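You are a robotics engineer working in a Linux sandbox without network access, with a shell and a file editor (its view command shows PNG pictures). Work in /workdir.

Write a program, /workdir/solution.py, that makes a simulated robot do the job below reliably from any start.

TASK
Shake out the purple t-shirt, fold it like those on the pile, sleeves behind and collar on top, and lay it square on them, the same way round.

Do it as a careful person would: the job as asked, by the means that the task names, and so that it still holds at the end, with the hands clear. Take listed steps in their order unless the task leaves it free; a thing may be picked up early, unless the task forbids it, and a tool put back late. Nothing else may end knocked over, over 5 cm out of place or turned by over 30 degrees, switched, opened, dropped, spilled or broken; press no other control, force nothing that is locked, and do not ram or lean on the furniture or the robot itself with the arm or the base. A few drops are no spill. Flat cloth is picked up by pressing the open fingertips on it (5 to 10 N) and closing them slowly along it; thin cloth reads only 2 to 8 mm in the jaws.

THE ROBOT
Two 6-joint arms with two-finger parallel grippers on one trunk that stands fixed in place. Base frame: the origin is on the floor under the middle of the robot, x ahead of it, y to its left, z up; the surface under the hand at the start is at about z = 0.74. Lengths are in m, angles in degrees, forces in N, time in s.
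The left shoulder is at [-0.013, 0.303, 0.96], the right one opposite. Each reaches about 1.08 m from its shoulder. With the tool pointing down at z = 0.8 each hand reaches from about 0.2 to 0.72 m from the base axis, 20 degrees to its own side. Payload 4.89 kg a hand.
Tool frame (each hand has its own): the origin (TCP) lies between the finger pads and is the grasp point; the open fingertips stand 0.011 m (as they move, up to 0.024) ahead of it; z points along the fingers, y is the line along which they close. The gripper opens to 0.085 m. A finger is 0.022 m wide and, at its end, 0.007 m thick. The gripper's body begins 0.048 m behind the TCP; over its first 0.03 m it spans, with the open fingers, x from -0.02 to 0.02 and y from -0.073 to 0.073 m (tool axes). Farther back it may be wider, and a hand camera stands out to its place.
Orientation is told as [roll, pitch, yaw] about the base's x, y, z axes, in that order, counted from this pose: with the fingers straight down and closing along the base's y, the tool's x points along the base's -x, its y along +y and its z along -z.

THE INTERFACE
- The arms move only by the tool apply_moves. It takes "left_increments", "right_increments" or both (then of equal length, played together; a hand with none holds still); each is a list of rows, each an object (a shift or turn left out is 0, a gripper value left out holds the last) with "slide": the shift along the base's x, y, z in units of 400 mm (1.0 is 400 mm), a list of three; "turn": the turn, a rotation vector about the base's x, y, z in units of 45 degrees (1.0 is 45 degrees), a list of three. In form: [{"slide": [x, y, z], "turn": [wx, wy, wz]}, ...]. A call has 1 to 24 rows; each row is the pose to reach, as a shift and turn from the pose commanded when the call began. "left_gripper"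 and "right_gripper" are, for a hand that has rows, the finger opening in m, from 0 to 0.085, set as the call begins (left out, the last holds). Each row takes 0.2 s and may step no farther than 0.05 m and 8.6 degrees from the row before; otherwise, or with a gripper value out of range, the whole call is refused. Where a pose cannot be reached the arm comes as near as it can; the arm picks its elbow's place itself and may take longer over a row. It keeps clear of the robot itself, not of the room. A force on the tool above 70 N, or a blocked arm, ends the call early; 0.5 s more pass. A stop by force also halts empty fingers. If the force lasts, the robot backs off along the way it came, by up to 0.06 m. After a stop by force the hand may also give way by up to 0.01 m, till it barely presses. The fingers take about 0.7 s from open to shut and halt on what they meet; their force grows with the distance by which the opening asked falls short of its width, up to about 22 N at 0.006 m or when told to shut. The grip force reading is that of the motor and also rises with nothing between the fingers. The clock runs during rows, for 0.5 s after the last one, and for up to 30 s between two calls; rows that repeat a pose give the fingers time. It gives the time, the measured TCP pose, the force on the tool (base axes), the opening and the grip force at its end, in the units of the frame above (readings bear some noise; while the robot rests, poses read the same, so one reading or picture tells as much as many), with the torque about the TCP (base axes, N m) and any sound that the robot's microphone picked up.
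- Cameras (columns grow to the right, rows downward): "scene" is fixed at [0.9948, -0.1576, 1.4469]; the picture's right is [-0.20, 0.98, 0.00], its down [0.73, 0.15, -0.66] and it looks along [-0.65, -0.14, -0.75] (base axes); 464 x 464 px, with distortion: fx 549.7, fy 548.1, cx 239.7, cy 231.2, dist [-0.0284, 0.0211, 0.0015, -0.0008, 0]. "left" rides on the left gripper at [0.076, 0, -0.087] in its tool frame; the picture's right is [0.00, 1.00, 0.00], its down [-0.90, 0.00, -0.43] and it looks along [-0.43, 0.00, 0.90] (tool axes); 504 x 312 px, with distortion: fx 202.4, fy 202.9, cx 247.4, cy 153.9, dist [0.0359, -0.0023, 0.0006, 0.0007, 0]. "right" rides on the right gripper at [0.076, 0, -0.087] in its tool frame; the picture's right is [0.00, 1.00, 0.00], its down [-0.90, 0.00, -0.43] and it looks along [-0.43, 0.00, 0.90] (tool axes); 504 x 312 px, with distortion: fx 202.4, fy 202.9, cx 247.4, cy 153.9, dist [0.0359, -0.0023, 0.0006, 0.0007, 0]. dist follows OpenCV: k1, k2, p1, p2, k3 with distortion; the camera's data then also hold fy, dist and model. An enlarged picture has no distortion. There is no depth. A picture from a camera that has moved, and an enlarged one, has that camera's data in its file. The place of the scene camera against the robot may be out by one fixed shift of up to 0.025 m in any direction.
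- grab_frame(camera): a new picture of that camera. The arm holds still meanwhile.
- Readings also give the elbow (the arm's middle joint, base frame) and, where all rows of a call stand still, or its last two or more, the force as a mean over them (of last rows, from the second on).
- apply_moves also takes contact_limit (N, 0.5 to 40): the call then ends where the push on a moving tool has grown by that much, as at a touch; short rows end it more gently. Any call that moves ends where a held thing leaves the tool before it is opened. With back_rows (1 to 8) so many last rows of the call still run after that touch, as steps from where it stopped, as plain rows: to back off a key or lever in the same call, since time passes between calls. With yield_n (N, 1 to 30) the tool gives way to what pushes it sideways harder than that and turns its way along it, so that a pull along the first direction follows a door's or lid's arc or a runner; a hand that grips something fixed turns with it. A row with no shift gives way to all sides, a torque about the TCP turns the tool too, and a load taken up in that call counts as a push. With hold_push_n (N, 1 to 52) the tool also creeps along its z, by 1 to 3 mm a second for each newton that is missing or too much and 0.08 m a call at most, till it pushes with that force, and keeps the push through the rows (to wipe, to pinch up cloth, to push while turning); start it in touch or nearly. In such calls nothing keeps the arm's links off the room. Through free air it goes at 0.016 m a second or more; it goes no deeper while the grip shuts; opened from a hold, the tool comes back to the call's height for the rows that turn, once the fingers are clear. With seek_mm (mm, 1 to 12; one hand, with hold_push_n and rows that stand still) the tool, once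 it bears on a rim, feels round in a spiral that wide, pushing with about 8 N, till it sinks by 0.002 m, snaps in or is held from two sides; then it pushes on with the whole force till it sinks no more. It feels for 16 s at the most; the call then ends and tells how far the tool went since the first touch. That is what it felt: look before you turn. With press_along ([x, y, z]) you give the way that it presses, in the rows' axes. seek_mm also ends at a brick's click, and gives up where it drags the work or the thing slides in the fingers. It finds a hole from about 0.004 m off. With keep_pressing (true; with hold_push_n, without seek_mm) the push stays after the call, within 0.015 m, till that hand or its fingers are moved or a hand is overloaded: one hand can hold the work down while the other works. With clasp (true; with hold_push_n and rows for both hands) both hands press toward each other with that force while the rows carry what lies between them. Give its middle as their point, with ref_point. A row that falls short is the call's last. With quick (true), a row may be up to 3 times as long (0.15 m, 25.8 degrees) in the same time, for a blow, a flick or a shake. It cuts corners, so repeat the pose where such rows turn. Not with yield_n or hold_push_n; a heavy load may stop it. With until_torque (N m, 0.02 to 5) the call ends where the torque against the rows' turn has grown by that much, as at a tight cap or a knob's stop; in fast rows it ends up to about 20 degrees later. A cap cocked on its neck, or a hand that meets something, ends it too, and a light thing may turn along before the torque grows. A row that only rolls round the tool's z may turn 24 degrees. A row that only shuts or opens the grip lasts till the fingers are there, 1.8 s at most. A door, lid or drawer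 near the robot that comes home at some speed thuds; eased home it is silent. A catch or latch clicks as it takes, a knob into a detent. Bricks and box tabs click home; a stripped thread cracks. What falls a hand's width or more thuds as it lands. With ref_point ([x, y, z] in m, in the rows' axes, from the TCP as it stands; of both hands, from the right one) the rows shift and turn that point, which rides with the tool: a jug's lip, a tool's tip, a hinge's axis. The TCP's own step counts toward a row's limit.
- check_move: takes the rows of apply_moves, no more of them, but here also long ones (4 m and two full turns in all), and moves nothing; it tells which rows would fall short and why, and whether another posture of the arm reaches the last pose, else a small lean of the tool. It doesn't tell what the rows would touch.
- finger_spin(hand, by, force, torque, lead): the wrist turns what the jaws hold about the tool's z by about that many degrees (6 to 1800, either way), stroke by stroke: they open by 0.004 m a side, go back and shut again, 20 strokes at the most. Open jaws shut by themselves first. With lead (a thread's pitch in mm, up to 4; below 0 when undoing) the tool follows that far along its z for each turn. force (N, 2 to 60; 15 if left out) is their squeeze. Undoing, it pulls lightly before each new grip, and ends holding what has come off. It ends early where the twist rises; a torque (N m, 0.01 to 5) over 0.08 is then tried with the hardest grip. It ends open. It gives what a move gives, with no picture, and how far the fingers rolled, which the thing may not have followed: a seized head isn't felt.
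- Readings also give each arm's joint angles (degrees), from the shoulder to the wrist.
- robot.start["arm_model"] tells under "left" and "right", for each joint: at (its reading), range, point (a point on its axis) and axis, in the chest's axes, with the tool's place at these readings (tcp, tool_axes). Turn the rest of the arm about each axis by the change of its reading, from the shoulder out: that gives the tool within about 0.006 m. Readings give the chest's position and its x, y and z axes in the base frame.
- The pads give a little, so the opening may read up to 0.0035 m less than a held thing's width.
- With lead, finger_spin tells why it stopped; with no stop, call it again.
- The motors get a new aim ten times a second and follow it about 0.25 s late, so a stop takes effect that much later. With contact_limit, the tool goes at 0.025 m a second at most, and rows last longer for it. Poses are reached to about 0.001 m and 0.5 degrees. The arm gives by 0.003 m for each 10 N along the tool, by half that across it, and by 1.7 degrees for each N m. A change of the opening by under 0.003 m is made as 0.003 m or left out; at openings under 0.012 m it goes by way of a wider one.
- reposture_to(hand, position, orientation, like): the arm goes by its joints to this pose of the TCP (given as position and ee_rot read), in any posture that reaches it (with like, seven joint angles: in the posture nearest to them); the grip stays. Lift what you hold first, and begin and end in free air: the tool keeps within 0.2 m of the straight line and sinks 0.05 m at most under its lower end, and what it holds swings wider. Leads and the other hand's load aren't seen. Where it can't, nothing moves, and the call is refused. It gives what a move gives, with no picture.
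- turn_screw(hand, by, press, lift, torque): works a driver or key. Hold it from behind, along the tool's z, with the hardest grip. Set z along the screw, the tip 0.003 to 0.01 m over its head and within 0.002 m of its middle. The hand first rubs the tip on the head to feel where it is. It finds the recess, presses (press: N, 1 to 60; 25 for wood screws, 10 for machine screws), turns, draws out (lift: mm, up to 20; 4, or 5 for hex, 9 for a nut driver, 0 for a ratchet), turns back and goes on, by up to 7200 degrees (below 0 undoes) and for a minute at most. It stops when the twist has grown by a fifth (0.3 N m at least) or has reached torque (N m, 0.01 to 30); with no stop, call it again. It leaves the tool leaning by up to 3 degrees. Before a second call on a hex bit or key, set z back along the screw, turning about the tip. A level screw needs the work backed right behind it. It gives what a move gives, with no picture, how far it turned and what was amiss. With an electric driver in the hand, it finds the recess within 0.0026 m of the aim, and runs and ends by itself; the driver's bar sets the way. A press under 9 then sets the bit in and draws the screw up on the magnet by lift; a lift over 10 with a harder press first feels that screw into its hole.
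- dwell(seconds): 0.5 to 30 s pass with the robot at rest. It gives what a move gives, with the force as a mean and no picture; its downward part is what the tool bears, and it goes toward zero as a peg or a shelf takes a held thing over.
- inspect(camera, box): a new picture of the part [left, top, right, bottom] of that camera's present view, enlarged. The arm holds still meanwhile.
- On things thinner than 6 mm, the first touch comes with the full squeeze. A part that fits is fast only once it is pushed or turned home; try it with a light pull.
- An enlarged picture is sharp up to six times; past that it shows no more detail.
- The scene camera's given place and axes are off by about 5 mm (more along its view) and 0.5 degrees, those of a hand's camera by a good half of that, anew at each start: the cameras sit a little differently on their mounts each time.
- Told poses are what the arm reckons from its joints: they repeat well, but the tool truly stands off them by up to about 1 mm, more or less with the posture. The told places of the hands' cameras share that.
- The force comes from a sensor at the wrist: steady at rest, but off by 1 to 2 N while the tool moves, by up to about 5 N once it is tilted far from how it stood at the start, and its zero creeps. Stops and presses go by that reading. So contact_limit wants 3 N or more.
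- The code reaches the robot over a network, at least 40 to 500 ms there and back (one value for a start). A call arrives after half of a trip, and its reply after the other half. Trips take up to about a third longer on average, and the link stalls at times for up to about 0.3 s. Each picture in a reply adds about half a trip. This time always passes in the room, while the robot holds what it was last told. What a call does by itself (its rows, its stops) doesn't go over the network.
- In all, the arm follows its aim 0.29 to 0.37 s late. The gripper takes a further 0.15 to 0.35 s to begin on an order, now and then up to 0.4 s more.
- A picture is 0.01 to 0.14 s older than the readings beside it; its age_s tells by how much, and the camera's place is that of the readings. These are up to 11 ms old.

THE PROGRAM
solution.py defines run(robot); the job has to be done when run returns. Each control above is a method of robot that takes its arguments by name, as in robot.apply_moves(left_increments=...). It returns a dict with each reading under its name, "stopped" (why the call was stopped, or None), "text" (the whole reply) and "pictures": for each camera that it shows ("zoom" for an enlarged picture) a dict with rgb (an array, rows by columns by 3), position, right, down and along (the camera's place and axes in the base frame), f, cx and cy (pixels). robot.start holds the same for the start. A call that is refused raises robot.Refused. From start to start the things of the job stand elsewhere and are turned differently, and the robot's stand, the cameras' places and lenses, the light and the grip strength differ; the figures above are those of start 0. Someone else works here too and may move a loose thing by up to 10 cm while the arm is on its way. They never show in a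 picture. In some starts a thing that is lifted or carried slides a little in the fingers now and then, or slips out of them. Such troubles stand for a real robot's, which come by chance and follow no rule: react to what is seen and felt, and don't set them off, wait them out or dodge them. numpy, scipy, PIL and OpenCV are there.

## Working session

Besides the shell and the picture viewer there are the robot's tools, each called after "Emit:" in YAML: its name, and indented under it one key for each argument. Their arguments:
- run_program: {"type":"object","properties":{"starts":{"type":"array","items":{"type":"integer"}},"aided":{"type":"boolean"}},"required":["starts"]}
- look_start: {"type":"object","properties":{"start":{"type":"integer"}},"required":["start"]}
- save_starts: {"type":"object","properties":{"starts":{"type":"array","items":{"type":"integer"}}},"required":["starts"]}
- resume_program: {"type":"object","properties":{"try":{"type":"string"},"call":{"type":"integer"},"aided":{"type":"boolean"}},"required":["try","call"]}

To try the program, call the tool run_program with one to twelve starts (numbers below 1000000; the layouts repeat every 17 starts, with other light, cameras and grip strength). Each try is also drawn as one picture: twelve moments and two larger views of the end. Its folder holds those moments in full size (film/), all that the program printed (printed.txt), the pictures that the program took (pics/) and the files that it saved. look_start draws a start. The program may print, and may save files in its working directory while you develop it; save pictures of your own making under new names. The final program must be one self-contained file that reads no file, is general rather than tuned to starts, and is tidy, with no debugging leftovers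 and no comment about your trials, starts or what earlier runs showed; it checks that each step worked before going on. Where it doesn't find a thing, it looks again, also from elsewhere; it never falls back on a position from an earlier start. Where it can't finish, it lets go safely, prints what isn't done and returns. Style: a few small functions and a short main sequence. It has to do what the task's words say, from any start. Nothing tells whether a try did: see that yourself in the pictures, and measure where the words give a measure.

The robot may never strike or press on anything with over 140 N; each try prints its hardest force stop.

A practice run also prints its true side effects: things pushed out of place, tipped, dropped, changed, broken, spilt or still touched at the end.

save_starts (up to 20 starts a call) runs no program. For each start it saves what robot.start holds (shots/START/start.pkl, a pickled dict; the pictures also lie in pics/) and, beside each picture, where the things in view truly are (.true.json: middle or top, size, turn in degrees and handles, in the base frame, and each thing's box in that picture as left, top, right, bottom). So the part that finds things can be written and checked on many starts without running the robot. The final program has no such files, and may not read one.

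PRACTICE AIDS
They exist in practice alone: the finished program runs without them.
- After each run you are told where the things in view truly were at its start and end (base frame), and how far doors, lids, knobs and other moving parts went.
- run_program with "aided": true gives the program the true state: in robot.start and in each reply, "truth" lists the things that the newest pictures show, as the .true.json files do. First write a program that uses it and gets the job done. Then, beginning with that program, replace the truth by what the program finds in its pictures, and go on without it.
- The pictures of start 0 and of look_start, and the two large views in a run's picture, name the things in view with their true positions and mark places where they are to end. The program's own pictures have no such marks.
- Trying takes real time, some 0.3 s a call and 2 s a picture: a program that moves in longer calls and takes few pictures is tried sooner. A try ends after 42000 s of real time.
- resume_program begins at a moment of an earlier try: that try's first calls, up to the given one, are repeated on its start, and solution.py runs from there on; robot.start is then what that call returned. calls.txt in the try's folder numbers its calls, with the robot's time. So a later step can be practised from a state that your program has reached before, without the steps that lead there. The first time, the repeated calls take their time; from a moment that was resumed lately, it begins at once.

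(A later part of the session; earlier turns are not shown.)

View /workdir/v/a.png

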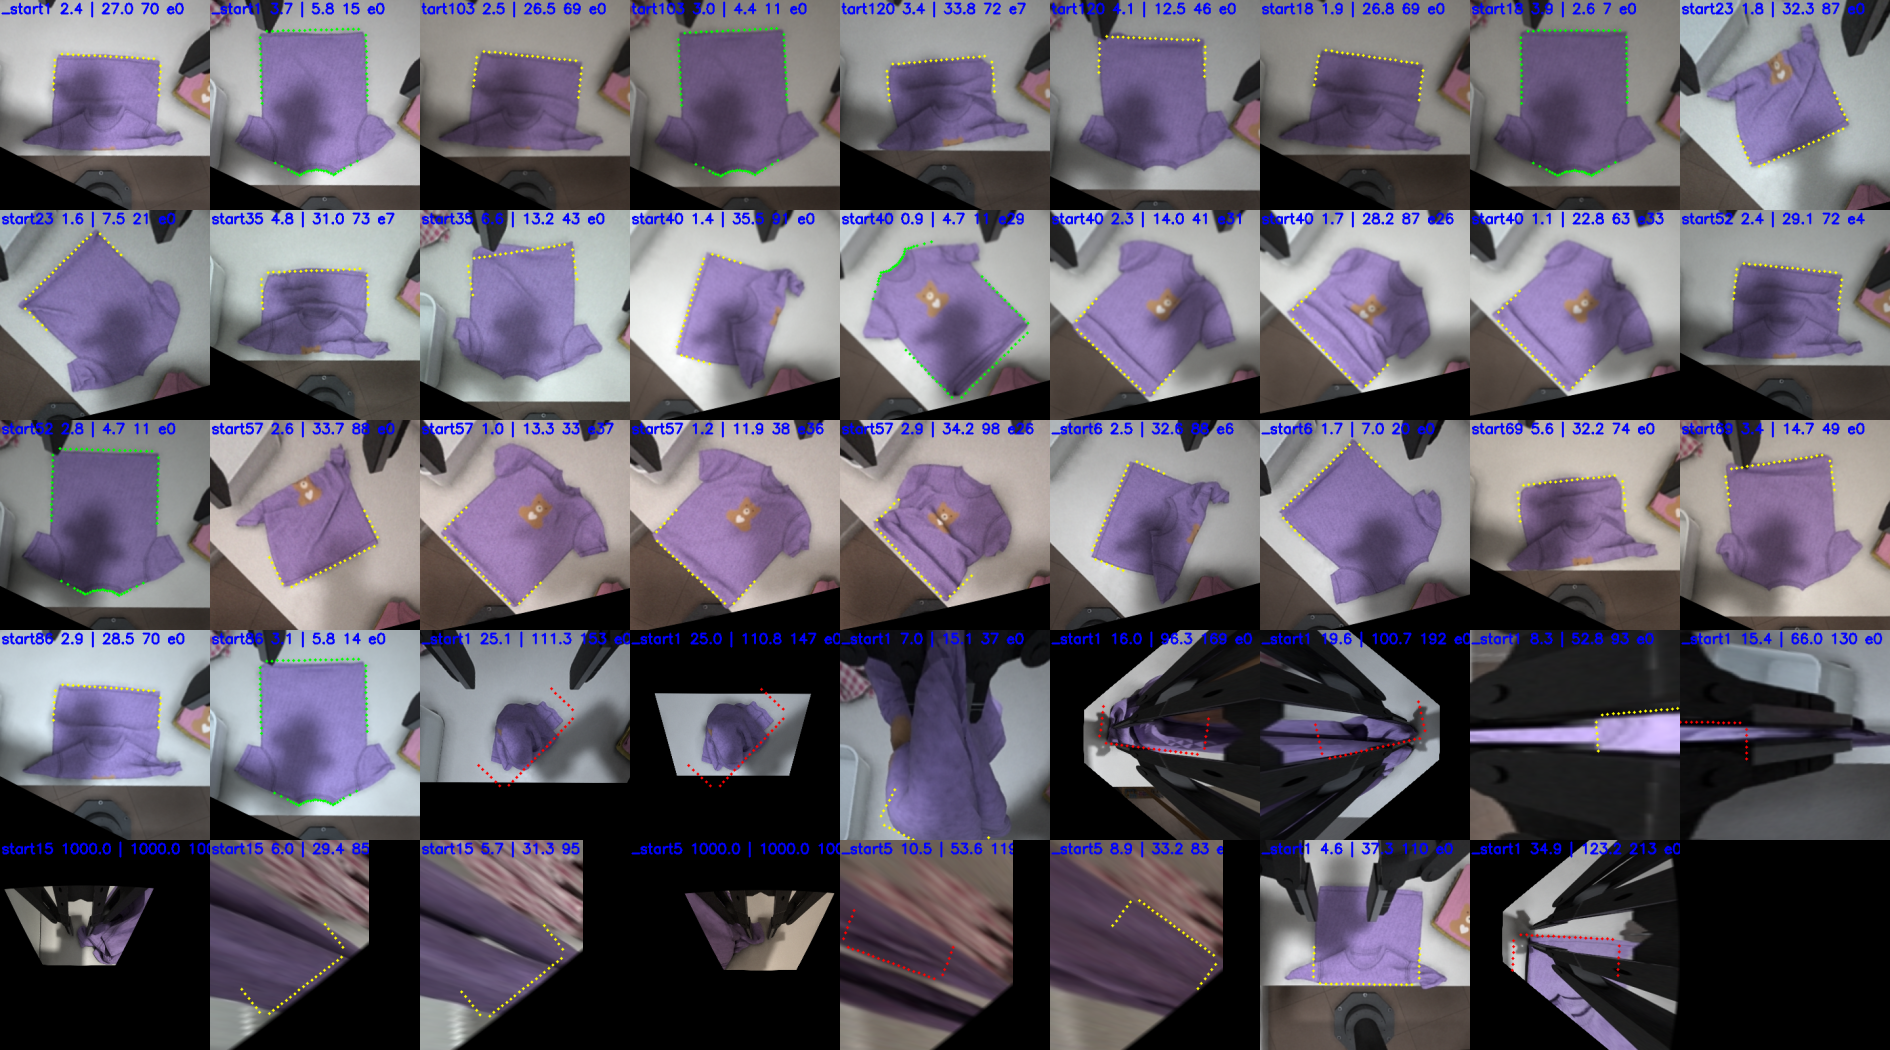

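```bash
cd /workdir; ls; ls dev; cat dev/c1_arms.py
```

```text
dev
pics
runs
shots
solution.py
start0
v
c1_arms.py
c2_see.py
c3_spread.py
col.py
e1.py
e2.py
e3.py
e4.py
e5.py
e6.py
e7.py
fitc.py
fitc2.py
fitc3.py
fitc4.py
geo.py
heaps.py
lay.py
lib0.py
lib1.py
lib2.py
mk.py
mk5.py
mock0.py
mock1.py
ov.py
ov2.py
t_hem.py
t_survey.py
tile.py
tops.py
vs.py
"""Shakes out the purple t-shirt, folds it like those on the pile and lays it on them.

Points are (x, y) in the base frame and heights count from the table top. A hand's pose is
[x, y, height, lean x, lean y, yaw] of its fingertips; the lean is the way its top is tipped.
"""
import itertools
from types import SimpleNamespace

import cv2
import numpy as np
from scipy import ndimage, optimize
from scipy.spatial.transform import Rotation

TABLE = 0.74
TIP = 0.023
TRAVEL_HEIGHT = 0.16
SIDE = {"left": 1, "right": -1}
BASE = {hand: np.array([0.06, 0.42 * side, 0.96 - TABLE]) for hand, side in SIDE.items()}
PARK = {hand: np.array([0.44, 0.44 * side, 0.30, 0, 0, 0]) for hand, side in SIDE.items()}
DOWN = np.diag([-1.0, 1.0, -1.0])
CELL = 0.002
GRID = np.stack(np.meshgrid(np.arange(0, 1.4, CELL), np.arange(-1.1, 1.0, CELL), indexing="ij"), -1)

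PILE_HEIGHT = 0.042
HALF_WIDTH, LENGTH = 0.161, 0.446


class Unfinished(Exception):
    """The job cannot go on."""


# ---------------------------------------------------------------- plane geometry

def norm(v):
    return np.linalg.norm(v, axis=-1)


def unit(v):
    return v / (norm(v)[..., None] + 1e-12)


def angle(v):
    return np.degrees(np.arctan2(v[..., 1], v[..., 0]))


def heading(degrees):
    return np.stack([np.cos(np.radians(degrees)), np.sin(np.radians(degrees))], -1)


def left_of(v):
    return np.stack([-v[..., 1], v[..., 0]], -1)


def wrap(degrees, period=360):
    return (degrees + period / 2) % period - period / 2


def above(value, limit):
    return np.maximum(value - limit, 0)


def at(image, points):
    """Values of an image over GRID at these points."""
    index = np.rint((points[..., :2] - GRID[0, 0]) / CELL).astype(int)
    return image[index[..., 0].clip(0, image.shape[0] - 1), index[..., 1].clip(0, image.shape[1] - 1)]


def mirrored(points):
    return np.vstack([points, np.multiply(points, [-1, 1])])


class Frame:
    """Axes on the table: y runs along a direction, x to the left of it."""

    def __init__(self, origin, degrees):
        self.origin, self.angle = np.asarray(origin, float), float(degrees)
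        self.y = heading(self.angle)
        self.x = left_of(self.y)

    def world(self, points):
        return self.origin + np.asarray(points) @ [self.x, self.y]

    def local(self, points):
        return (points - self.origin) @ np.transpose([self.x, self.y])


# ---------------------------------------------------------------- a model of the arms

BALLS = np.array([35, 50, 50, 55, 40, 60, 60, 50, 50, 60, 60, 60, 60, 60, 90, 90, 68, 68, 68, 85, 85]) / 1000
OWN_ARM_GAP = np.array([0.15, 0.17, 0.18, 0.19, 0.15, 0.19, 0.15])
HULL = np.array([[a * x, b * y, z] for a in (1, -1) for b in (1, -1)
                 for x, y, z in ((0.012, 0.035, -0.035), (0.02, 0.06, -0.07), (0.04, 0.04, -0.12))]
                + [[0.10, y, z] for y in (0.025, -0.025) for z in (-0.095, -0.13)])
LEANS = np.array([p for p in itertools.product(np.arange(-66, 67, 6.0), repeat=2) if np.hypot(*p) <= 70])


def tool_axes(poses):
    poses = np.atleast_2d(poses)
    lean = Rotation.from_rotvec(np.c_[-poses[:, 4], poses[:, 3], np.zeros(len(poses))], degrees=True)
    return (lean * Rotation.from_euler("z", poses[:, 5:], degrees=True)).as_matrix() @ DOWN


def arm_at(hand, poses):
    """Centres of the BALLS that cover the arm, how far it is stretched, and its last joint's angle."""
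    poses, side, base = np.atleast_2d(poses), SIDE[hand], BASE[hand]
    axes, tip = tool_axes(poses), poses[:, :3]
    x, z = axes[:, :, 0], axes[:, :, 2]
    wrist3 = tip - (TIP + 0.242) * z
    swing = angle(wrist3 - base) + side * np.degrees(np.arcsin(np.minimum(0.134 / norm((wrist3 - base)[:, :2]), 1)))
    across = np.c_[-left_of(heading(swing)), np.zeros(len(poses))]
    link = unit(np.cross(across, z))
    wrist2 = wrist3 - 0.1 * link
    wrist1 = wrist2 - 0.134 * side * across
    span, ahead = norm(wrist1 - base), unit(wrist1 - base)
    foot = np.clip((0.425 ** 2 - 0.392 ** 2 + span ** 2) / (2 * span), 0, 0.425)[:, None]
    elbow = base + foot * ahead + np.sqrt(0.425 ** 2 - foot ** 2) * np.cross(across, ahead)
    balls = [tip - k * z for k in (0.04, 0.09, 0.145, 0.205)] + [tip - 0.11 * z + 0.076 * x, wrist3, wrist2]
    balls += [wrist3 - 0.035 * z, wrist2 - 0.035 * link, (wrist1 + wrist2) / 2]
    balls += [wrist1 + k * (elbow - wrist1) for k in np.linspace(0, 1, 5)]
    balls += [elbow + k * (base - elbow) + 0.138 * side * across for k in np.linspace(0, 1, 5)] + [base + 0 * tip]
    roll = np.degrees(np.arctan2((np.cross(x, link) * z).sum(1), -(x * link).sum(1)))
    rough = swing - poses[:, 5]
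    return np.stack(balls, 1), span, rough + wrap(roll - rough)


def distances(a, b):
    return np.sqrt(above((a ** 2).sum(-1)[..., None] + (b ** 2).sum(-1)[..., None, :] - 2 * a @ b.swapaxes(-1, -2), 0))


def trouble(hand, poses, relief, other=None):
    """By how much each pose is out of reach or too near the room, the robot or the other arm's balls."""
    balls, span, roll = arm_at(hand, poses)
    hull = poses[:, None, :3] + np.einsum("nij,kj->nki", tool_axes(poses), HULL)
    total = 2 * above(span, 0.80) + above(abs(roll), 166) / 500
    total += above(at(relief, hull) + 0.012, hull[..., 2]).max(1)
    total += above(at(relief, balls[:, 5:11]) + 0.08, balls[:, 5:11, 2]).max(1)
    total += above(OWN_ARM_GAP, distances(balls[:, :7], balls[:, 16:]).min(2)).max(1)
    total += above(0.15, norm(balls[:, :11, :2])).max(1)
    if other is not None:
        total += above(0.02 + BALLS[:, None] + BALLS, distances(balls, other)).max((1, 2))
    return total


def lean_path(hand, closing, way, relief, other=None):
    """Poses along a way of [x, y, height, wished lean, turn]: the smoothest leans that keep out of trouble."""
    best = None
    swing = angle(way[0, :2] - BASE[hand][:2])
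    for yaw in swing + wrap(closing + np.array([-90, 90]) - swing):
        leans = LEANS @ [heading(yaw), heading(yaw + 90)]
        poses = np.repeat(way[:, None], len(leans), 1)
        poses[..., 3:5], poses[..., 5] = leans, poses[..., 5] + yaw
        bad = np.array([trouble(hand, p, relief, None if other is None else other[i]) for i, p in enumerate(poses)])
        cost = 6000 * bad + norm(leans - way[:, None, 3:5]) ** 2 / 60
        total, links = np.where(LEANS[:, 1] == 0, cost[0], np.inf), []
        for row in cost[1:]:
            step = total[:, None] + distances(leans, leans) ** 2 / 60
            links.append(step.argmin(0))
            total = step.min(0) + row
        chosen = [total.argmin()]
        for link in links[::-1]:
            chosen.insert(0, link[chosen[0]])
        index = np.arange(len(way)), chosen
        if best is None or total.min() + 0.02 * abs(yaw - swing) < best.cost:
            best = SimpleNamespace(cost=total.min() + 0.02 * abs(yaw - swing), poses=poses[index], trouble=bad[index].max())
    return best


def plan_paths(closings, ways, relief):
    """Paths for one hand or both, each planned in turn round the other."""
    paths = {}
    for hand in list(ways) * (2 * len(ways) - 1):
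        others = [arm_at(h, path.poses)[0] for h, path in paths.items() if h != hand]
        paths[hand] = lean_path(hand, closings[hand], np.array(ways[hand], float), relief, *others)
    return paths


def waypoint(point, height, lean=(0, 0), turn=0):
    return [*point, height, *lean, turn]


def plan_pinch(hand, spot, inward, bite, relief):
    """The line along which to close the fingers at a spot: inward over the cloth's edge if the arm allows it."""
    turns = np.array([0, 20, -20, 40, -40, 65, -65, 90])
    leans = np.arange(-66, 67, 6.0)
    costs = []
    for closing in angle(inward) + turns:
        yaw = wrap(closing - 90 - angle(spot - BASE[hand][:2]), 180) + angle(spot - BASE[hand][:2])
        poses = np.array([waypoint(spot, 0, lean * heading(y), y) for y in (yaw, yaw - 180, yaw + 180) for lean in leans])
        costs.append((6000 * trouble(hand, poses, relief) + norm(poses[:, 3:5]) ** 2 / 200).min())
    closing = angle(inward) + turns[np.argmin(costs + abs(turns) / 4)]
    shift = heading(closing) * (heading(closing) @ inward) * bite / 2
    return SimpleNamespace(closing=closing, spot=spot, shift=shift, held=spot + shift, cost=min(costs + abs(turns) / 4))


def plan_carry(spots, routes, relief, bite=0.04):
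    """The best way to pinch at spots [(point, inward)] and follow one of routes(hands, held points), or None."""
    best = None
    for hands in itertools.permutations(SIDE, len(spots)):
        pinches = {hand: plan_pinch(hand, *spot, bite, relief) for hand, spot in zip(hands, spots)}
        if max(pinch.cost for pinch in pinches.values()) > 120:
            continue
        for extra, ways, *note in routes(hands, np.array([pinch.held for pinch in pinches.values()])):
            if best and extra > best.cost:
                break
            ways = {hand: [waypoint(pinches[hand].spot, 0)] + list(way) for hand, way in zip(hands, ways)}
            paths = plan_paths({hand: pinch.closing for hand, pinch in pinches.items()}, ways, relief)
            cost = extra + sum(paths[hand].cost + pinches[hand].cost for hand in hands)
            if max(path.trouble for path in paths.values()) < 0.015 and (best is None or cost < best.cost):
                best = SimpleNamespace(cost=cost, pinches=pinches, bite=bite, note=note,
                                       paths={hand: path.poses for hand, path in paths.items()})
    return best


# ---------------------------------------------------------------- moving the arms

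class Arms:
    def __init__(self, robot):
        self.robot, self.reading = robot, robot.start
        self.yaw = {hand: robot.start[hand + "_ee_rot"][2] for hand in SIDE}

    def pose(self, hand):
        axes = Rotation.from_euler("xyz", self.reading[hand + "_ee_rot"], degrees=True).as_matrix() @ DOWN
        tip = self.reading[hand + "_position"] + TIP * axes[:, 2] - [0, 0, TABLE]
        lean = -unit(axes[:2, 2]) * np.degrees(np.arccos(np.clip(-axes[2, 2], -1, 1)))
        yaw = angle((tool_axes(np.r_[tip, lean, 0])[0] @ DOWN).T @ axes[:, 1]) - 90
        return np.r_[tip, lean, self.yaw[hand] + wrap(yaw - self.yaw[hand])]

    def holding(self, hands):
        return all(0.0008 < self.reading[hand + "_gripper_width"] < 0.028 for hand in hands)

    def play(self, rows, opening=None, **options):
        """Runs rows of poses; tells whether they ran to their end."""
        rows = {hand: np.vstack([self.pose(hand), poses]) for hand, poses in rows.items()}
        for first in range(0, len(next(iter(rows.values()))) - 1, 24):
            call = dict(options)
            for hand, poses in rows.items():
                poses = poses[first:first + 25]
                axes = tool_axes(poses)
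                tcp = poses[:, :3] - TIP * axes[:, :, 2]
                turns = Rotation.from_matrix(axes @ axes[0].T).as_rotvec(degrees=True) / 45
                call[hand + "_increments"] = [{"slide": slide.tolist(), "turn": turn.tolist()}
                                              for slide, turn in zip((tcp[1:] - tcp[0]) / 0.4, turns[1:])]
                if opening is not None:
                    call[hand + "_gripper"] = opening
            self.reading = self.robot.apply_moves(**call)
            for hand, poses in rows.items():
                self.yaw[hand] = poses[first:first + 25, 5].mean()
            if self.reading["stopped"]:
                return False
        self.yaw.update({hand: poses[-1, 5] for hand, poses in rows.items()})
        return True

    def go(self, paths, step=0.045, wait=0, settle=1, **options):
        """Moves the hands together through their paths' poses."""
        now = np.array([self.pose(hand) for hand in paths])
        rows, turn = [now] * wait, 20 if options.get("quick") else 7
        for goal in np.array(list(paths.values()), float).swapaxes(0, 1):
            count = np.ceil(max(norm((goal - now)[:, :3]).max() / step, norm((goal - now)[:, 3:]).max() / turn, 1))
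            rows += list(np.linspace(now, goal, int(count) + 1)[1:])
            now = goal
        return self.play(dict(zip(paths, np.swapaxes(rows + [now] * settle, 0, 1))), **options)

    def miss(self, goals):
        return max(norm(self.pose(hand)[:3] - goal[:3]) for hand, goal in goals.items())

    def travel(self, goals, opening=None):
        """Takes empty hands to their goals, clear of the table; a hand without a goal parks."""
        def raised(pose):
            return np.r_[pose[:2], max(pose[2], TRAVEL_HEIGHT), pose[3:]]

        idle = {hand: PARK[hand] for hand in SIDE if hand not in goals}
        for attempt in range(3):
            parking = {hand: goal for hand, goal in (PARK if attempt == 2 else idle).items() if self.miss({hand: goal}) > 0.03}
            for group in filter(None, (parking, goals)):
                paths = {hand: [raised(self.pose(hand)), raised(goal), goal] for hand, goal in group.items()}
                self.go(paths, step=0.11, settle=2, quick=True, opening=opening)
            if not goals or self.miss(goals) < 0.008:
                return True
        return False

    def press(self, poses, opening, thickness, force):
        """Sets the open fingertips down on cloth that lies up to this high."""
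        def over(pose, height):
            return pose + [0, 0, height + 0.011 * np.sin(np.radians(norm(pose[3:5]))), 0, 0, 0]

        if not self.travel({hand: over(pose, thickness + 0.07) for hand, pose in poses.items()}, opening):
            return False
        if not self.go({hand: [over(pose, thickness + 0.006)] for hand, pose in poses.items()}, step=0.035, settle=0):
            return False
        rows = {hand: [self.pose(hand)] * (3 + int(min(thickness, 0.02) / 0.006)) for hand in poses}
        return self.play(rows, hold_push_n=force, press_along=[0, 0, -1])

    def pinch(self, plan, thickness, force):
        if not self.press({hand: path[0] for hand, path in plan.paths.items()}, plan.bite, thickness, force):
            return False
        rows = {hand: self.pose(hand) + np.outer([0.5, 1, 1], np.r_[pinch.shift, 0, 0, 0, 0])
                for hand, pinch in plan.pinches.items()}
        self.play(rows, opening=0, hold_push_n=force, press_along=[0, 0, -1])
        return self.holding(plan.paths)

    def release(self, hands, opening=0.03):
        paths = {}
        for hand in hands:
            back = self.pose(hand)
            back[:3] -= 0.04 * tool_axes(back)[0, :, 2]
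            paths[hand] = [back, np.r_[back[:2], max(back[2] + 0.04, 0.12), back[3:]]]
        self.go(paths, wait=2, settle=0, opening=opening)

    def carry(self, plan, thickness=0.0, force=7, step=0.04, shake_at=None):
        """Pinches, follows the plan and lets go; tells whether the cloth was held all the way."""
        if plan is None:
            return False
        held = self.pinch(plan, thickness, force)
        if held:
            rest = {hand: path[1:] for hand, path in plan.paths.items()}
            if shake_at:
                held = self.go({hand: path[1:shake_at + 1] for hand, path in plan.paths.items()}, step, settle=0)
                shake = {hand: path[shake_at + np.array([1, 1, 0, 0, 1, 1, 0, 0])] for hand, path in plan.paths.items()}
                held = held and self.go(shake, step=0.14, settle=0, quick=True)
                rest = {hand: path[shake_at + 2:] for hand, path in plan.paths.items()}
            held = held and self.go(rest, step)
            if not held:
                self.set_down(plan.paths)
        self.release(plan.paths)
        return held

    def set_down(self, paths):
        """After a slip or a stop: high hands finish their way down, low ones stay where they are."""
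        if max(self.pose(hand)[2] for hand in paths) > 0.17:
            self.go({hand: path[-2:] for hand, path in paths.items()})
```

```bash
cd /workdir; cat dev/c2_see.py
```

```text
# ---------------------------------------------------------------- seeing

def overhead(picture, height):
    """A picture redrawn over GRID as if all in it lay at this height, with the table's colour made white."""
    ray = np.dstack([GRID, np.full(GRID.shape[:2], TABLE + height)]) - picture["position"]
    depth = np.maximum(ray @ picture["along"], 1e-3)
    x, y = np.clip(ray @ picture["right"] / depth, -2, 2), np.clip(ray @ picture["down"] / depth, -2, 2)
    k1, k2, p1, p2, k3 = picture.get("dist", np.zeros(5))
    r2 = x * x + y * y
    radial = 1 + r2 * (k1 + r2 * (k2 + r2 * k3))
    column = picture["f"] * (x * radial + 2 * p1 * x * y + p2 * (r2 + 2 * x * x)) + picture["cx"]
    row = picture.get("fy", picture["f"]) * (y * radial + p1 * (r2 + 2 * y * y) + 2 * p2 * x * y) + picture["cy"]
    rgb = np.asarray(picture["rgb"], np.float32)
    inside = (r2 < 4) & (column > 1) & (row > 1) & (column < rgb.shape[1] - 2) & (row < rgb.shape[0] - 2)
    seen = inside & ((y < 0.13) | (abs(x) < 0.30) & (y < 0.62))
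    light = rgb[rgb.sum(2) >= np.percentile(rgb.sum(2), 75)]
    rgb = cv2.remap(rgb / np.median(light, 0), column.astype(np.float32), row.astype(np.float32), cv2.INTER_LINEAR)
    red, green, blue = cv2.GaussianBlur(rgb * inside[..., None], (0, 0), 0.8).transpose(2, 0, 1)
    total = red + green + blue + 0.2
    return SimpleNamespace(
        seen=seen, light=np.log(total),
        purple=((blue - green) / total > 0.075) & (blue > red),
        pink=((red - green) / total > 0.075) & (blue > green) & (red > blue),
        orange=((red - blue) / total > 0.13) & (green > blue))


def largest(mask):
    labels, _ = ndimage.label(mask)
    return labels == 1 + np.argmax(np.bincount(labels.ravel(), minlength=2)[1:])


def grown(mask, reach):
    return cv2.distanceTransform(np.uint8(~mask), cv2.DIST_L2, 5) * CELL <= reach


def garment(view, colour):
    """The largest patch of a colour together with its orange print, or None."""
    core = largest(~grown(~grown(colour, 0.003), 0.005))
    core = grown(core, 0.003)
    if core.sum() * CELL ** 2 < 0.005:
        return None
    hull = cv2.fillConvexPoly(np.zeros(core.shape, np.uint8), cv2.convexHull(cv2.findNonZero(np.uint8(core))), 1) > 0
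    emblem = view.orange & hull
    mask = ndimage.binary_fill_holes(largest(core | grown(emblem, 0.004) & hull))
    edge = max(cv2.findContours(np.uint8(mask), cv2.RETR_EXTERNAL, cv2.CHAIN_APPROX_NONE)[0], key=len)
    corners = cv2.approxPolyDP(edge, 2.5, True)[:, 0]
    outside, inside = (cv2.distanceTransform(np.uint8(m), cv2.DIST_L2, 5) for m in (~mask, mask))
    return SimpleNamespace(
        view=view, mask=mask, points=GRID[mask], emblem=GRID[emblem & mask], area=mask.sum() * CELL ** 2,
        outline=GRID[edge[:, 0, 1], edge[:, 0, 0]], corners=GRID[corners[:, 1], corners[:, 0]],
        gap=CELL * np.where(mask, 0.5 - inside, outside - 0.5), whole=view.seen[grown(mask, 0.008)].all())


def photograph(arms, centre, facing=None, height=0.48):
    """A picture of the table round a point, from the hand that is nearest to it."""
    hand = min(SIDE, key=lambda h: norm(centre - BASE[h][:2]))
    out = unit(centre - BASE[hand][:2])
    ahead = out if facing is None else facing
    poses = np.array([waypoint(centre - 0.05 * ahead - back * out, height, 5 * ahead - 100 * back * out,
                               angle(out) + wrap(angle(ahead) - angle(out))) for back in np.arange(0, 0.4, 0.01)])
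    arms.travel({hand: poses[np.argmin(trouble(hand, poses, np.zeros((1, 1))))]}, opening=0.085)
    return arms.robot.grab_frame(camera=hand)["pictures"][hand]


def find(arms, colour, centre, level, height=0.48):
    """The garment of this colour, seen whole. Looks again from elsewhere where it is cut off or missing."""
    places = [centre + offset for offset in ([0, 0.3], [0, -0.3], [0.2, 0], [-0.2, 0])]
    cloth, facing = None, None
    for attempt in range(7):
        view = overhead(photograph(arms, centre, facing, height), level)
        cloth = garment(view, getattr(view, colour) & view.seen)
        if cloth and (cloth.whole or attempt >= 2):
            return cloth
        if cloth:
            centre, size, turn = cv2.minAreaRect(np.float32(cloth.outline))
            centre, height = np.array(centre), height + 0.04
            out = angle(centre - min(BASE.values(), key=lambda base: norm(centre - base[:2]))[:2])
            facing = heading(out + wrap(turn + 90 * (size[0] > size[1]) - out, 180))
        elif places:
            centre = places.pop(0)
    raise Unfinished(f"the {colour} shirt was not found")


def rectangle(cloth):
    """The frame at the middle of a folded shirt, y toward its collar (away from its print), and its size."""
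    def bounds(degrees):
        return np.percentile(Frame([0, 0], degrees).local(cloth.points[::3]), [1.5, 98.5], axis=0)

    turn = min(np.arange(0, 90, 1.0), key=lambda degrees: np.ptp(bounds(degrees), axis=0).prod())
    centre = Frame([0, 0], turn).world(bounds(turn).mean(0))
    if len(cloth.emblem) > 100:
        away = angle(centre - cloth.emblem.mean(0))
        turn = away + wrap(turn - away, 90)
    return Frame(centre, turn), np.ptp(bounds(turn), axis=0) / 0.97


# ---------------------------------------------------------------- the table and what stands on it

def table_edge(view, centre):
    """The table's frame: origin on its front edge, y inward. The edge is the strongest step down in brightness."""
    clear = view.seen & ~grown(view.purple | view.pink, 0.015)
    inward = angle(centre) + np.arange(-70, 70, 1.0)
    depths, along = np.arange(0.04, 0.5, 0.004), np.arange(-0.28, 0.281, 0.01)
    ahead = heading(inward)[:, None, None]
    lines = centre - depths[:, None, None] * ahead + along[:, None] * left_of(ahead)
    near, far = lines - 0.006 * ahead, lines + 0.006 * ahead
    step = np.clip(at(view.light, far) - at(view.light, near), -0.4, 0.4) * at(clear, near) * at(clear, far)
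    i, j = np.unravel_index(step.mean(2).argmax(), step.shape[:2])
    return Frame(centre - depths[j] * heading(inward[i]), inward[i])


def wall_depth(view, frame):
    """How far in the table meets the wall: a dark seam along it."""
    depths, along = np.arange(0.45, 0.9, 0.004), np.arange(-0.35, 0.351, 0.01)
    lines = frame.world(np.stack(np.broadcast_arrays(along, depths[:, None]), -1))
    sides = [lines - 0.02 * frame.y, lines + 0.02 * frame.y]
    dip = np.minimum(*[at(view.light, side) for side in sides]) - at(view.light, lines)
    return depths[(np.clip(dip, -0.05, 0.05) * at(view.seen, sides[0]) * at(view.seen, sides[1])).sum(1).argmax()]


def find_tub(picture, where):
    """The cells under the washing tub, found by its thin bright rim."""
    view = overhead(picture, 0.083)
    light = cv2.GaussianBlur(view.light, (0, 0), 1.0)
    ridge = np.max([light - np.maximum(np.roll(light, step, (0, 1)), np.roll(light, np.negative(step), (0, 1)))
                    for step in ((5, 0), (0, 5), (4, 4), (4, -4))], axis=0)
    ridge = np.float32(np.clip(ridge, 0, 0.06) * (where & ~grown(~view.seen, 0.015)))[::2, ::2]
    patch = np.stack(np.meshgrid(*[np.arange(-46, 47) * 2 * CELL] * 2, indexing="ij"), -1)

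    def beyond_rim(frame, points):
        corner = abs(frame.local(points)) - [0.098, 0.093]
        return norm(above(corner, 0)) + np.minimum(corner.max(-1), 0) - 0.032

    best = (0.018, None)
    for degrees in range(0, 180, 3):
        rim = np.float32(abs(beyond_rim(Frame([0, 0], degrees), patch)) < 0.003)
        score = cv2.filter2D(ridge, -1, rim / rim.sum(), borderType=cv2.BORDER_CONSTANT)
        if score.max() > best[0]:
            best = score.max(), Frame(GRID[::2, ::2][np.unravel_index(score.argmax(), score.shape)], degrees)
    return best[0], beyond_rim(best[1], GRID) < 0.008 if best[1] else np.zeros(GRID.shape[:2], bool)


class Table:
    """relief: the height of what stands at each cell; crowding: how far a cell lies outside the free top."""

    def __init__(self, arms):
        views = [overhead(picture, 0.03) for picture in arms.robot.start["pictures"].values()]
        near = (norm(GRID) > 0.35) & (norm(GRID) < 1.1)
        heap = max((largest(view.purple & near) for view in views), key=np.sum)
        shirt = find(arms, "purple", GRID[heap].mean(0) if heap.any() else np.array([0.65, 0]), 0.01)
        self.shirt_at = shirt.points.mean(0)
        self.frame = table_edge(shirt.view, self.shirt_at)
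        self.read([photograph(arms, self.frame.world([across, 0.28]), self.frame.y) for across in (0.22, 0, -0.22)])
        self.find_pile(arms)

    def read(self, pictures):
        views = [overhead(picture, 0) for picture in pictures]
        across, depth = self.frame.local(GRID).transpose(2, 0, 1)
        wall = np.median([wall_depth(view, self.frame) for view in views])
        self.top = (depth > 0) & (depth < wall) & (abs(across) < 0.65)
        seen = np.any([view.seen for view in views], axis=0)
        shirt = grown(np.any([largest(view.purple) for view in views], axis=0), 0.02)
        pink = np.any([view.pink & view.seen for view in views], axis=0) & self.top & (depth > 0.02) & ~shirt
        pile = largest(~grown(~pink, 0.014))
        self.pile_at = GRID[pile].mean(0) if pile.any() else self.frame.origin
        self.fixed = np.where(depth > 0, 0.0, np.where(GRID[..., 0] < 0.2, 0.06, -0.3))
        self.fixed[self.top & (~seen & (depth > 0.2) | grown(pink & ~grown(pile, 0.08), 0.015))] = 0.06
        plain = self.top & (depth > 0.03) & ~grown(pink, 0.025) & ~shirt
        self.fixed[max((find_tub(picture, plain) for picture in pictures), key=lambda tub: tub[0])[1]] = 0.09
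        self.fixed[(depth > wall - 0.02) | (across > 0.58) & (depth > -0.1)] = 1.0
        self.top &= abs(across) < 0.45

    def find_pile(self, arms):
        self.set_pile(find(arms, "pink", self.pile_at, PILE_HEIGHT - 0.012, height=0.36))

    def set_pile(self, cloth):
        self.pile, self.pile_size = rectangle(cloth)
        self.pile_at = self.pile.origin
        under = (abs(self.pile.local(GRID)) < self.pile_size / 2 + 0.006).all(-1)
        self.relief = np.where(under, PILE_HEIGHT, self.fixed)
        free = self.top & ~grown(self.relief > 0, 0.015) & ~grown(self.relief > 0.05, 0.035) & ~grown(self.relief > 0.5, 0.07)
        self.crowding = cv2.distanceTransform(np.uint8(~free), cv2.DIST_L2, 5) * CELL
        self.spots = GRID[::8, ::8][self.crowding[::8, ::8] < 0.02]
```

```bash
cd /workdir; cat dev/c3_spread.py
```

```text
# ---------------------------------------------------------------- the shape of a t-shirt
# In a shirt's frame the origin is the middle of the hem and y points to the collar.

def polyline(*corners, spacing=0.015):
    return np.vstack([np.linspace(a, b, max(2, int(norm(np.subtract(b, a)) / spacing))) for a, b in zip(corners, corners[1:])])


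HEM = polyline((-0.14, 0), (0.14, 0))
HEM_END = np.vstack([HEM, mirrored(polyline((HALF_WIDTH, 0.02), (HALF_WIDTH, 0.11)))])
FLANK = polyline((HALF_WIDTH, 0.02), (HALF_WIDTH, 0.22))
COLLAR = mirrored(polyline((0, 0.426), (0.03, 0.431), (0.052, 0.442), (0.075, 0.43), spacing=0.006))
BODY = np.vstack([HEM, mirrored(FLANK), COLLAR, mirrored(polyline((0.085, 0.424), (0.125, 0.402)))])


def gaps(cloth, frame, shape):
    """How far each point of a shape lies outside the cloth."""
    return ndimage.map_coordinates(cloth.gap, ((frame.world(shape) - GRID[0, 0]) / CELL).T, order=1, mode="nearest")


def fit(cloth, frame, shape):
    """The frame near this one in which the shape lies best on the cloth's outline."""
    def moved(change):
        return Frame(frame.origin + change[:2], frame.angle + 300 * change[2])

    best = optimize.least_squares(lambda change: np.r_[gaps(cloth, moved(change), shape), 0.15 * change],
                                  np.zeros(3), loss="soft_l1", f_scale=0.003, x_scale=0.01)
    return moved(best.x)


def find_hem(cloth):
    """The frame of the likeliest hem, a straight edge of the shirt's width between square corners, and its misfit."""
    def misfit(frame):
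        hollow = above(gaps(cloth, frame, HEM_END * [0.8, 0.8] + [0, 0.03]), 0)
        return np.minimum(abs(gaps(cloth, frame, HEM_END)), 0.03).mean() + hollow.mean()

    guesses = [Frame((a + b) / 2, angle(b - a) + 90) for a, b in itertools.permutations(cloth.corners, 2)
               if 0.22 < norm(b - a) < 0.36]
    frames = [fit(cloth, frame, HEM_END) for frame in sorted(guesses, key=misfit)[:5]]
    return min(((frame, misfit(frame)) for frame in frames), key=lambda found: found[1], default=(None, 1))


def flat_frame(cloth, hem):
    """The shirt's frame if it lies flat and open, with both sleeves out; else None."""
    frame = fit(cloth, hem, BODY)
    misfit = abs(gaps(cloth, frame, BODY))
    x, y = frame.local(cloth.outline).T
    sleeves = min(x[y > 0.2].max(initial=0), -x[y > 0.2].min(initial=0))
    return frame if misfit.mean() < 0.006 and np.percentile(misfit, 95) < 0.02 and sleeves > 0.185 else None


def tip_spot(cloth, tip, depth=0.016):
    """Where to pinch a tip of the outline, and the direction into the cloth."""
    inward = unit(cloth.points[norm(cloth.points - tip) < 0.05].mean(0) - tip)
    return tip + depth * inward, inward


def hem_corner(cloth, frame, side):
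    points = frame.local(cloth.outline)
    points = points[points[:, 1] < 0.12]
    return points[np.argmax(points @ [side, -1])]


# ---------------------------------------------------------------- shaking out

def strain(hand, points, height):
    """A rough cost of having this hand at these points."""
    away, other = norm(points - BASE[hand][:2]), norm(points - BASE[hand][:2] * [1, -1])
    reach = np.hypot(away, height - BASE[hand][2])
    return 100 * above(reach, 0.85) + 3000 * above(reach, 1.05) + 500 * above(0.33, away) + 500 * above(0.47, other)


def line_turn(left, right):
    """How far the line from the right hand to the left one is turned from the arms' most open stance."""
    middle = (left + right) / 2
    return wrap(angle(left - right) - angle(unit(BASE["left"][:2] - middle) - unit(BASE["right"][:2] - middle)))


def pair_strain(left, right, height=0):
    crossing = abs(line_turn(left, right))
    return strain("left", left, height) + strain("right", right, height) + 0.1 * above(crossing, 45) + 3 * above(crossing, 85)


def placements(table, footprint, cost):
    """For each direction, the frame on the free top that costs least: [(cost, frame)], best first."""
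    found = []
    for degrees in np.arange(0, 360, 10) + table.frame.angle:
        frame = Frame([0, 0], degrees)

        def where(point):
            return table.spots + frame.world(point)

        crowding = at(table.crowding, table.spots[:, None] + frame.world(footprint))
        costs = 1500 * crowding.max(1) + 3000 * crowding.mean(1) + cost(where, degrees)
        costs += 30 * norm(where(footprint.mean(0)) - table.frame.world([-0.04, 0.26]))
        found.append((costs.min(), Frame(table.spots[costs.argmin()], degrees)))
    return sorted(found, key=lambda option: option[0])


def lay_ways(held, frame, offsets, drop, turn=0):
    """Ways that lift the held points till the cloth hangs free, shake it, and lay it down along the frame's y."""
    top, start = drop + 0.03, frame.world([0, 1.12 * drop])
    middle = held.mean(0)
    ways = []
    for point, offset in zip(held, offsets):
        arm = angle(point - middle)
        radius = np.linspace(norm(point - middle), abs(offset), 4)
        way = [waypoint(point, 0.13)]
        way += [waypoint(middle + k / 3 * (start - middle) + radius[k] * heading(arm + k / 3 * turn),
                         top * share, turn=k / 3 * turn) for k, share in ((1, 0.7), (2, 0.95), (3, 1))]
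        way += [waypoint(way[-1][:2], top + 0.09, turn=turn)]
        way += [waypoint(frame.world([offset, short * drop]), 0.014 + high * drop, turn=turn)
                for short, high in ((1.12, 1.03), (0.83, 0.64), (0.49, 0.26), (0.2, 0.06), (0, 0))]
        ways.append(way)
    return ways


def draw_out(arms, table, cloth):
    """Lifts the shirt by a tip and lays it down in a line, so that its farthest corner shows at the other end."""
    def routes(hands, held):
        def cost(where, _):
            near, far = where([0, 0]), where([0, 0.48])
            return (strain(hands[0], near, 0) + strain(hands[0], where([0, 0.56]), 0.6)
                    + np.minimum(pair_strain(near, far), pair_strain(far, near)))

        for extra, frame in placements(table, mirrored(polyline((0.03, -0.03), (0.08, 0.25), (0.04, 0.5), spacing=0.06)), cost)[:3]:
            yield extra, lay_ways(held, frame, [0], 0.5), frame

    tips = cloth.outline[::4]
    slimness = np.array([-np.sum(norm(cloth.points[::4] - tip) < 0.06) / 700 for tip in tips])
    score = slimness + 1.5 * norm(tips - cloth.points.mean(0)) - 5 * at(table.crowding, tips) + 0.01 * RANDOM.normal(size=len(tips))
    for _ in range(4):
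        tip = tips[score.argmax()]
        plan = plan_carry([tip_spot(cloth, tip)], routes, table.relief)
        if plan:
            return lay(arms, table, plan, 0.5, thickness=0.012)
        score[norm(tips - tip) < 0.06] = -np.inf


def plan_two_handed(table, spots, drop, footprint, half=None, sides=(1, -1), extra_cost=None):
    """Lays the cloth from two spots; side +1 puts the first spot on the left of the frame's y."""
    def routes(hands, held):
        reach = half(held) if half else norm(held[0] - held[1]) / 2
        first = SIDE[hands[0]]
        options = []
        for side in sides:
            x = side * first * reach

            def cost(where, degrees):
                total = pair_strain(where([x, 0]), where([-x, 0]))
                total += pair_strain(where([x, 1.12 * drop]), where([-x, 1.12 * drop]), drop + 0.1)
                return total + (extra_cost(where, degrees) if extra_cost else 0)

            options += [(extra, frame, side) for extra, frame in placements(table, footprint(reach), cost)[:3]]
        for extra, frame, side in sorted(options, key=lambda option: option[0])[:3]:
            offsets = [side * reach, -side * reach]
            turn = line_turn(*frame.world([[offsets[0], 0], [offsets[1], 0]])[::first]) - line_turn(*held[::first])
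            turn += wrap(angle(side * frame.x) - angle(held[0] - held[1]) - turn)
            yield extra, lay_ways(held, frame, offsets, drop, turn), frame

    return plan_carry(spots, routes, table.relief)


def lay(arms, table, plan, drop, thickness):
    """Carries out a lay; gives the frame along which the cloth was laid, or None."""
    if plan and arms.carry(plan, thickness, step=0.045, shake_at=4):
        table.shirt_at = plan.note[0].world([0, drop / 2])
        return plan.note[0]


def lay_by_tips(arms, table, cloth, laid):
    """Hangs the shirt from the tip that hung lowest and the one farthest from it."""
    def footprint(half):
        return mirrored(polyline((0, -0.02), (half + 0.02, -0.02), (half * 0.7, 0.3), (0, 0.33), spacing=0.07))

    first = cloth.corners[np.argmax(laid.local(cloth.corners)[:, 1])]
    second = cloth.corners[np.argmax(norm(cloth.corners - first))]
    if norm(second - first) > 0.3:
        spots = [tip_spot(cloth, first), tip_spot(cloth, second)]
        return lay(arms, table, plan_two_handed(table, spots, 0.34, footprint), 0.3, thickness=0.008)


def lay_by_hem(arms, table, cloth, hem, face_up):
    """Hangs the shirt from the corners of its hem and lays it on its face where both hands can fold it."""
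    def half(held):
        return HALF_WIDTH - 0.001 - np.mean(abs(hem.local(held)[:, 0] - corners[:, 0]))

    def footprint(_):
        return mirrored(polyline((0, -0.03), (0.17, -0.03), (0.17, 0.2), (0.235, 0.3), (0.07, 0.41), (0, 0.41), spacing=0.06))

    def folding(where, degrees):
        ends = [[pair_strain(where([x, y]), where([-x, y])) for y in (0, 0.39)] for x in (0.07, -0.07)]
        return np.sum(ends, 1).min(0) + 0.25 * above(abs(wrap(degrees + 180 - table.pile.angle)), 25)

    corners = np.array([hem_corner(cloth, hem, side) for side in (1, -1)])
    spots = [(hem.world(corner + [-0.012 * side, 0.012]), hem.y) for corner, side in zip(corners, (1, -1))]
    plan = plan_two_handed(table, spots, 0.44, footprint, half, [-1 if face_up else 1], folding)
    return lay(arms, table, plan, 0.42, thickness=0.004)


def shake_out(arms, table):
    """Lays the shirt down again and again till it lies flat on its face; gives what is seen then, and its frame."""
    laid, hem_tries = None, 0
    for _ in range(14):
        cloth = find(arms, "purple", table.shirt_at, 0.006)
        table.shirt_at = cloth.points.mean(0)
        hem, misfit = find_hem(cloth)
        flat = flat_frame(cloth, hem) if hem else None
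        face_up = len(cloth.emblem) * CELL ** 2 > 0.0025
        if flat and hem_tries and laid and not face_up:
            return cloth, flat
        long = hem and np.ptp(hem.local(cloth.outline)[:, 1]) > 0.36
        if misfit < 0.009 and (long or not hem_tries) and hem_tries < 5:
            laid, hem_tries = lay_by_hem(arms, table, cloth, hem, face_up), hem_tries + 1
            if laid or (long and hem_tries < 4):
                continue
        laid = (laid and lay_by_tips(arms, table, cloth, laid)) or draw_out(arms, table, cloth)
        hem_tries = 0
    raise Unfinished("the shirt could not be spread flat")


RANDOM = np.random.default_rng(0)
```

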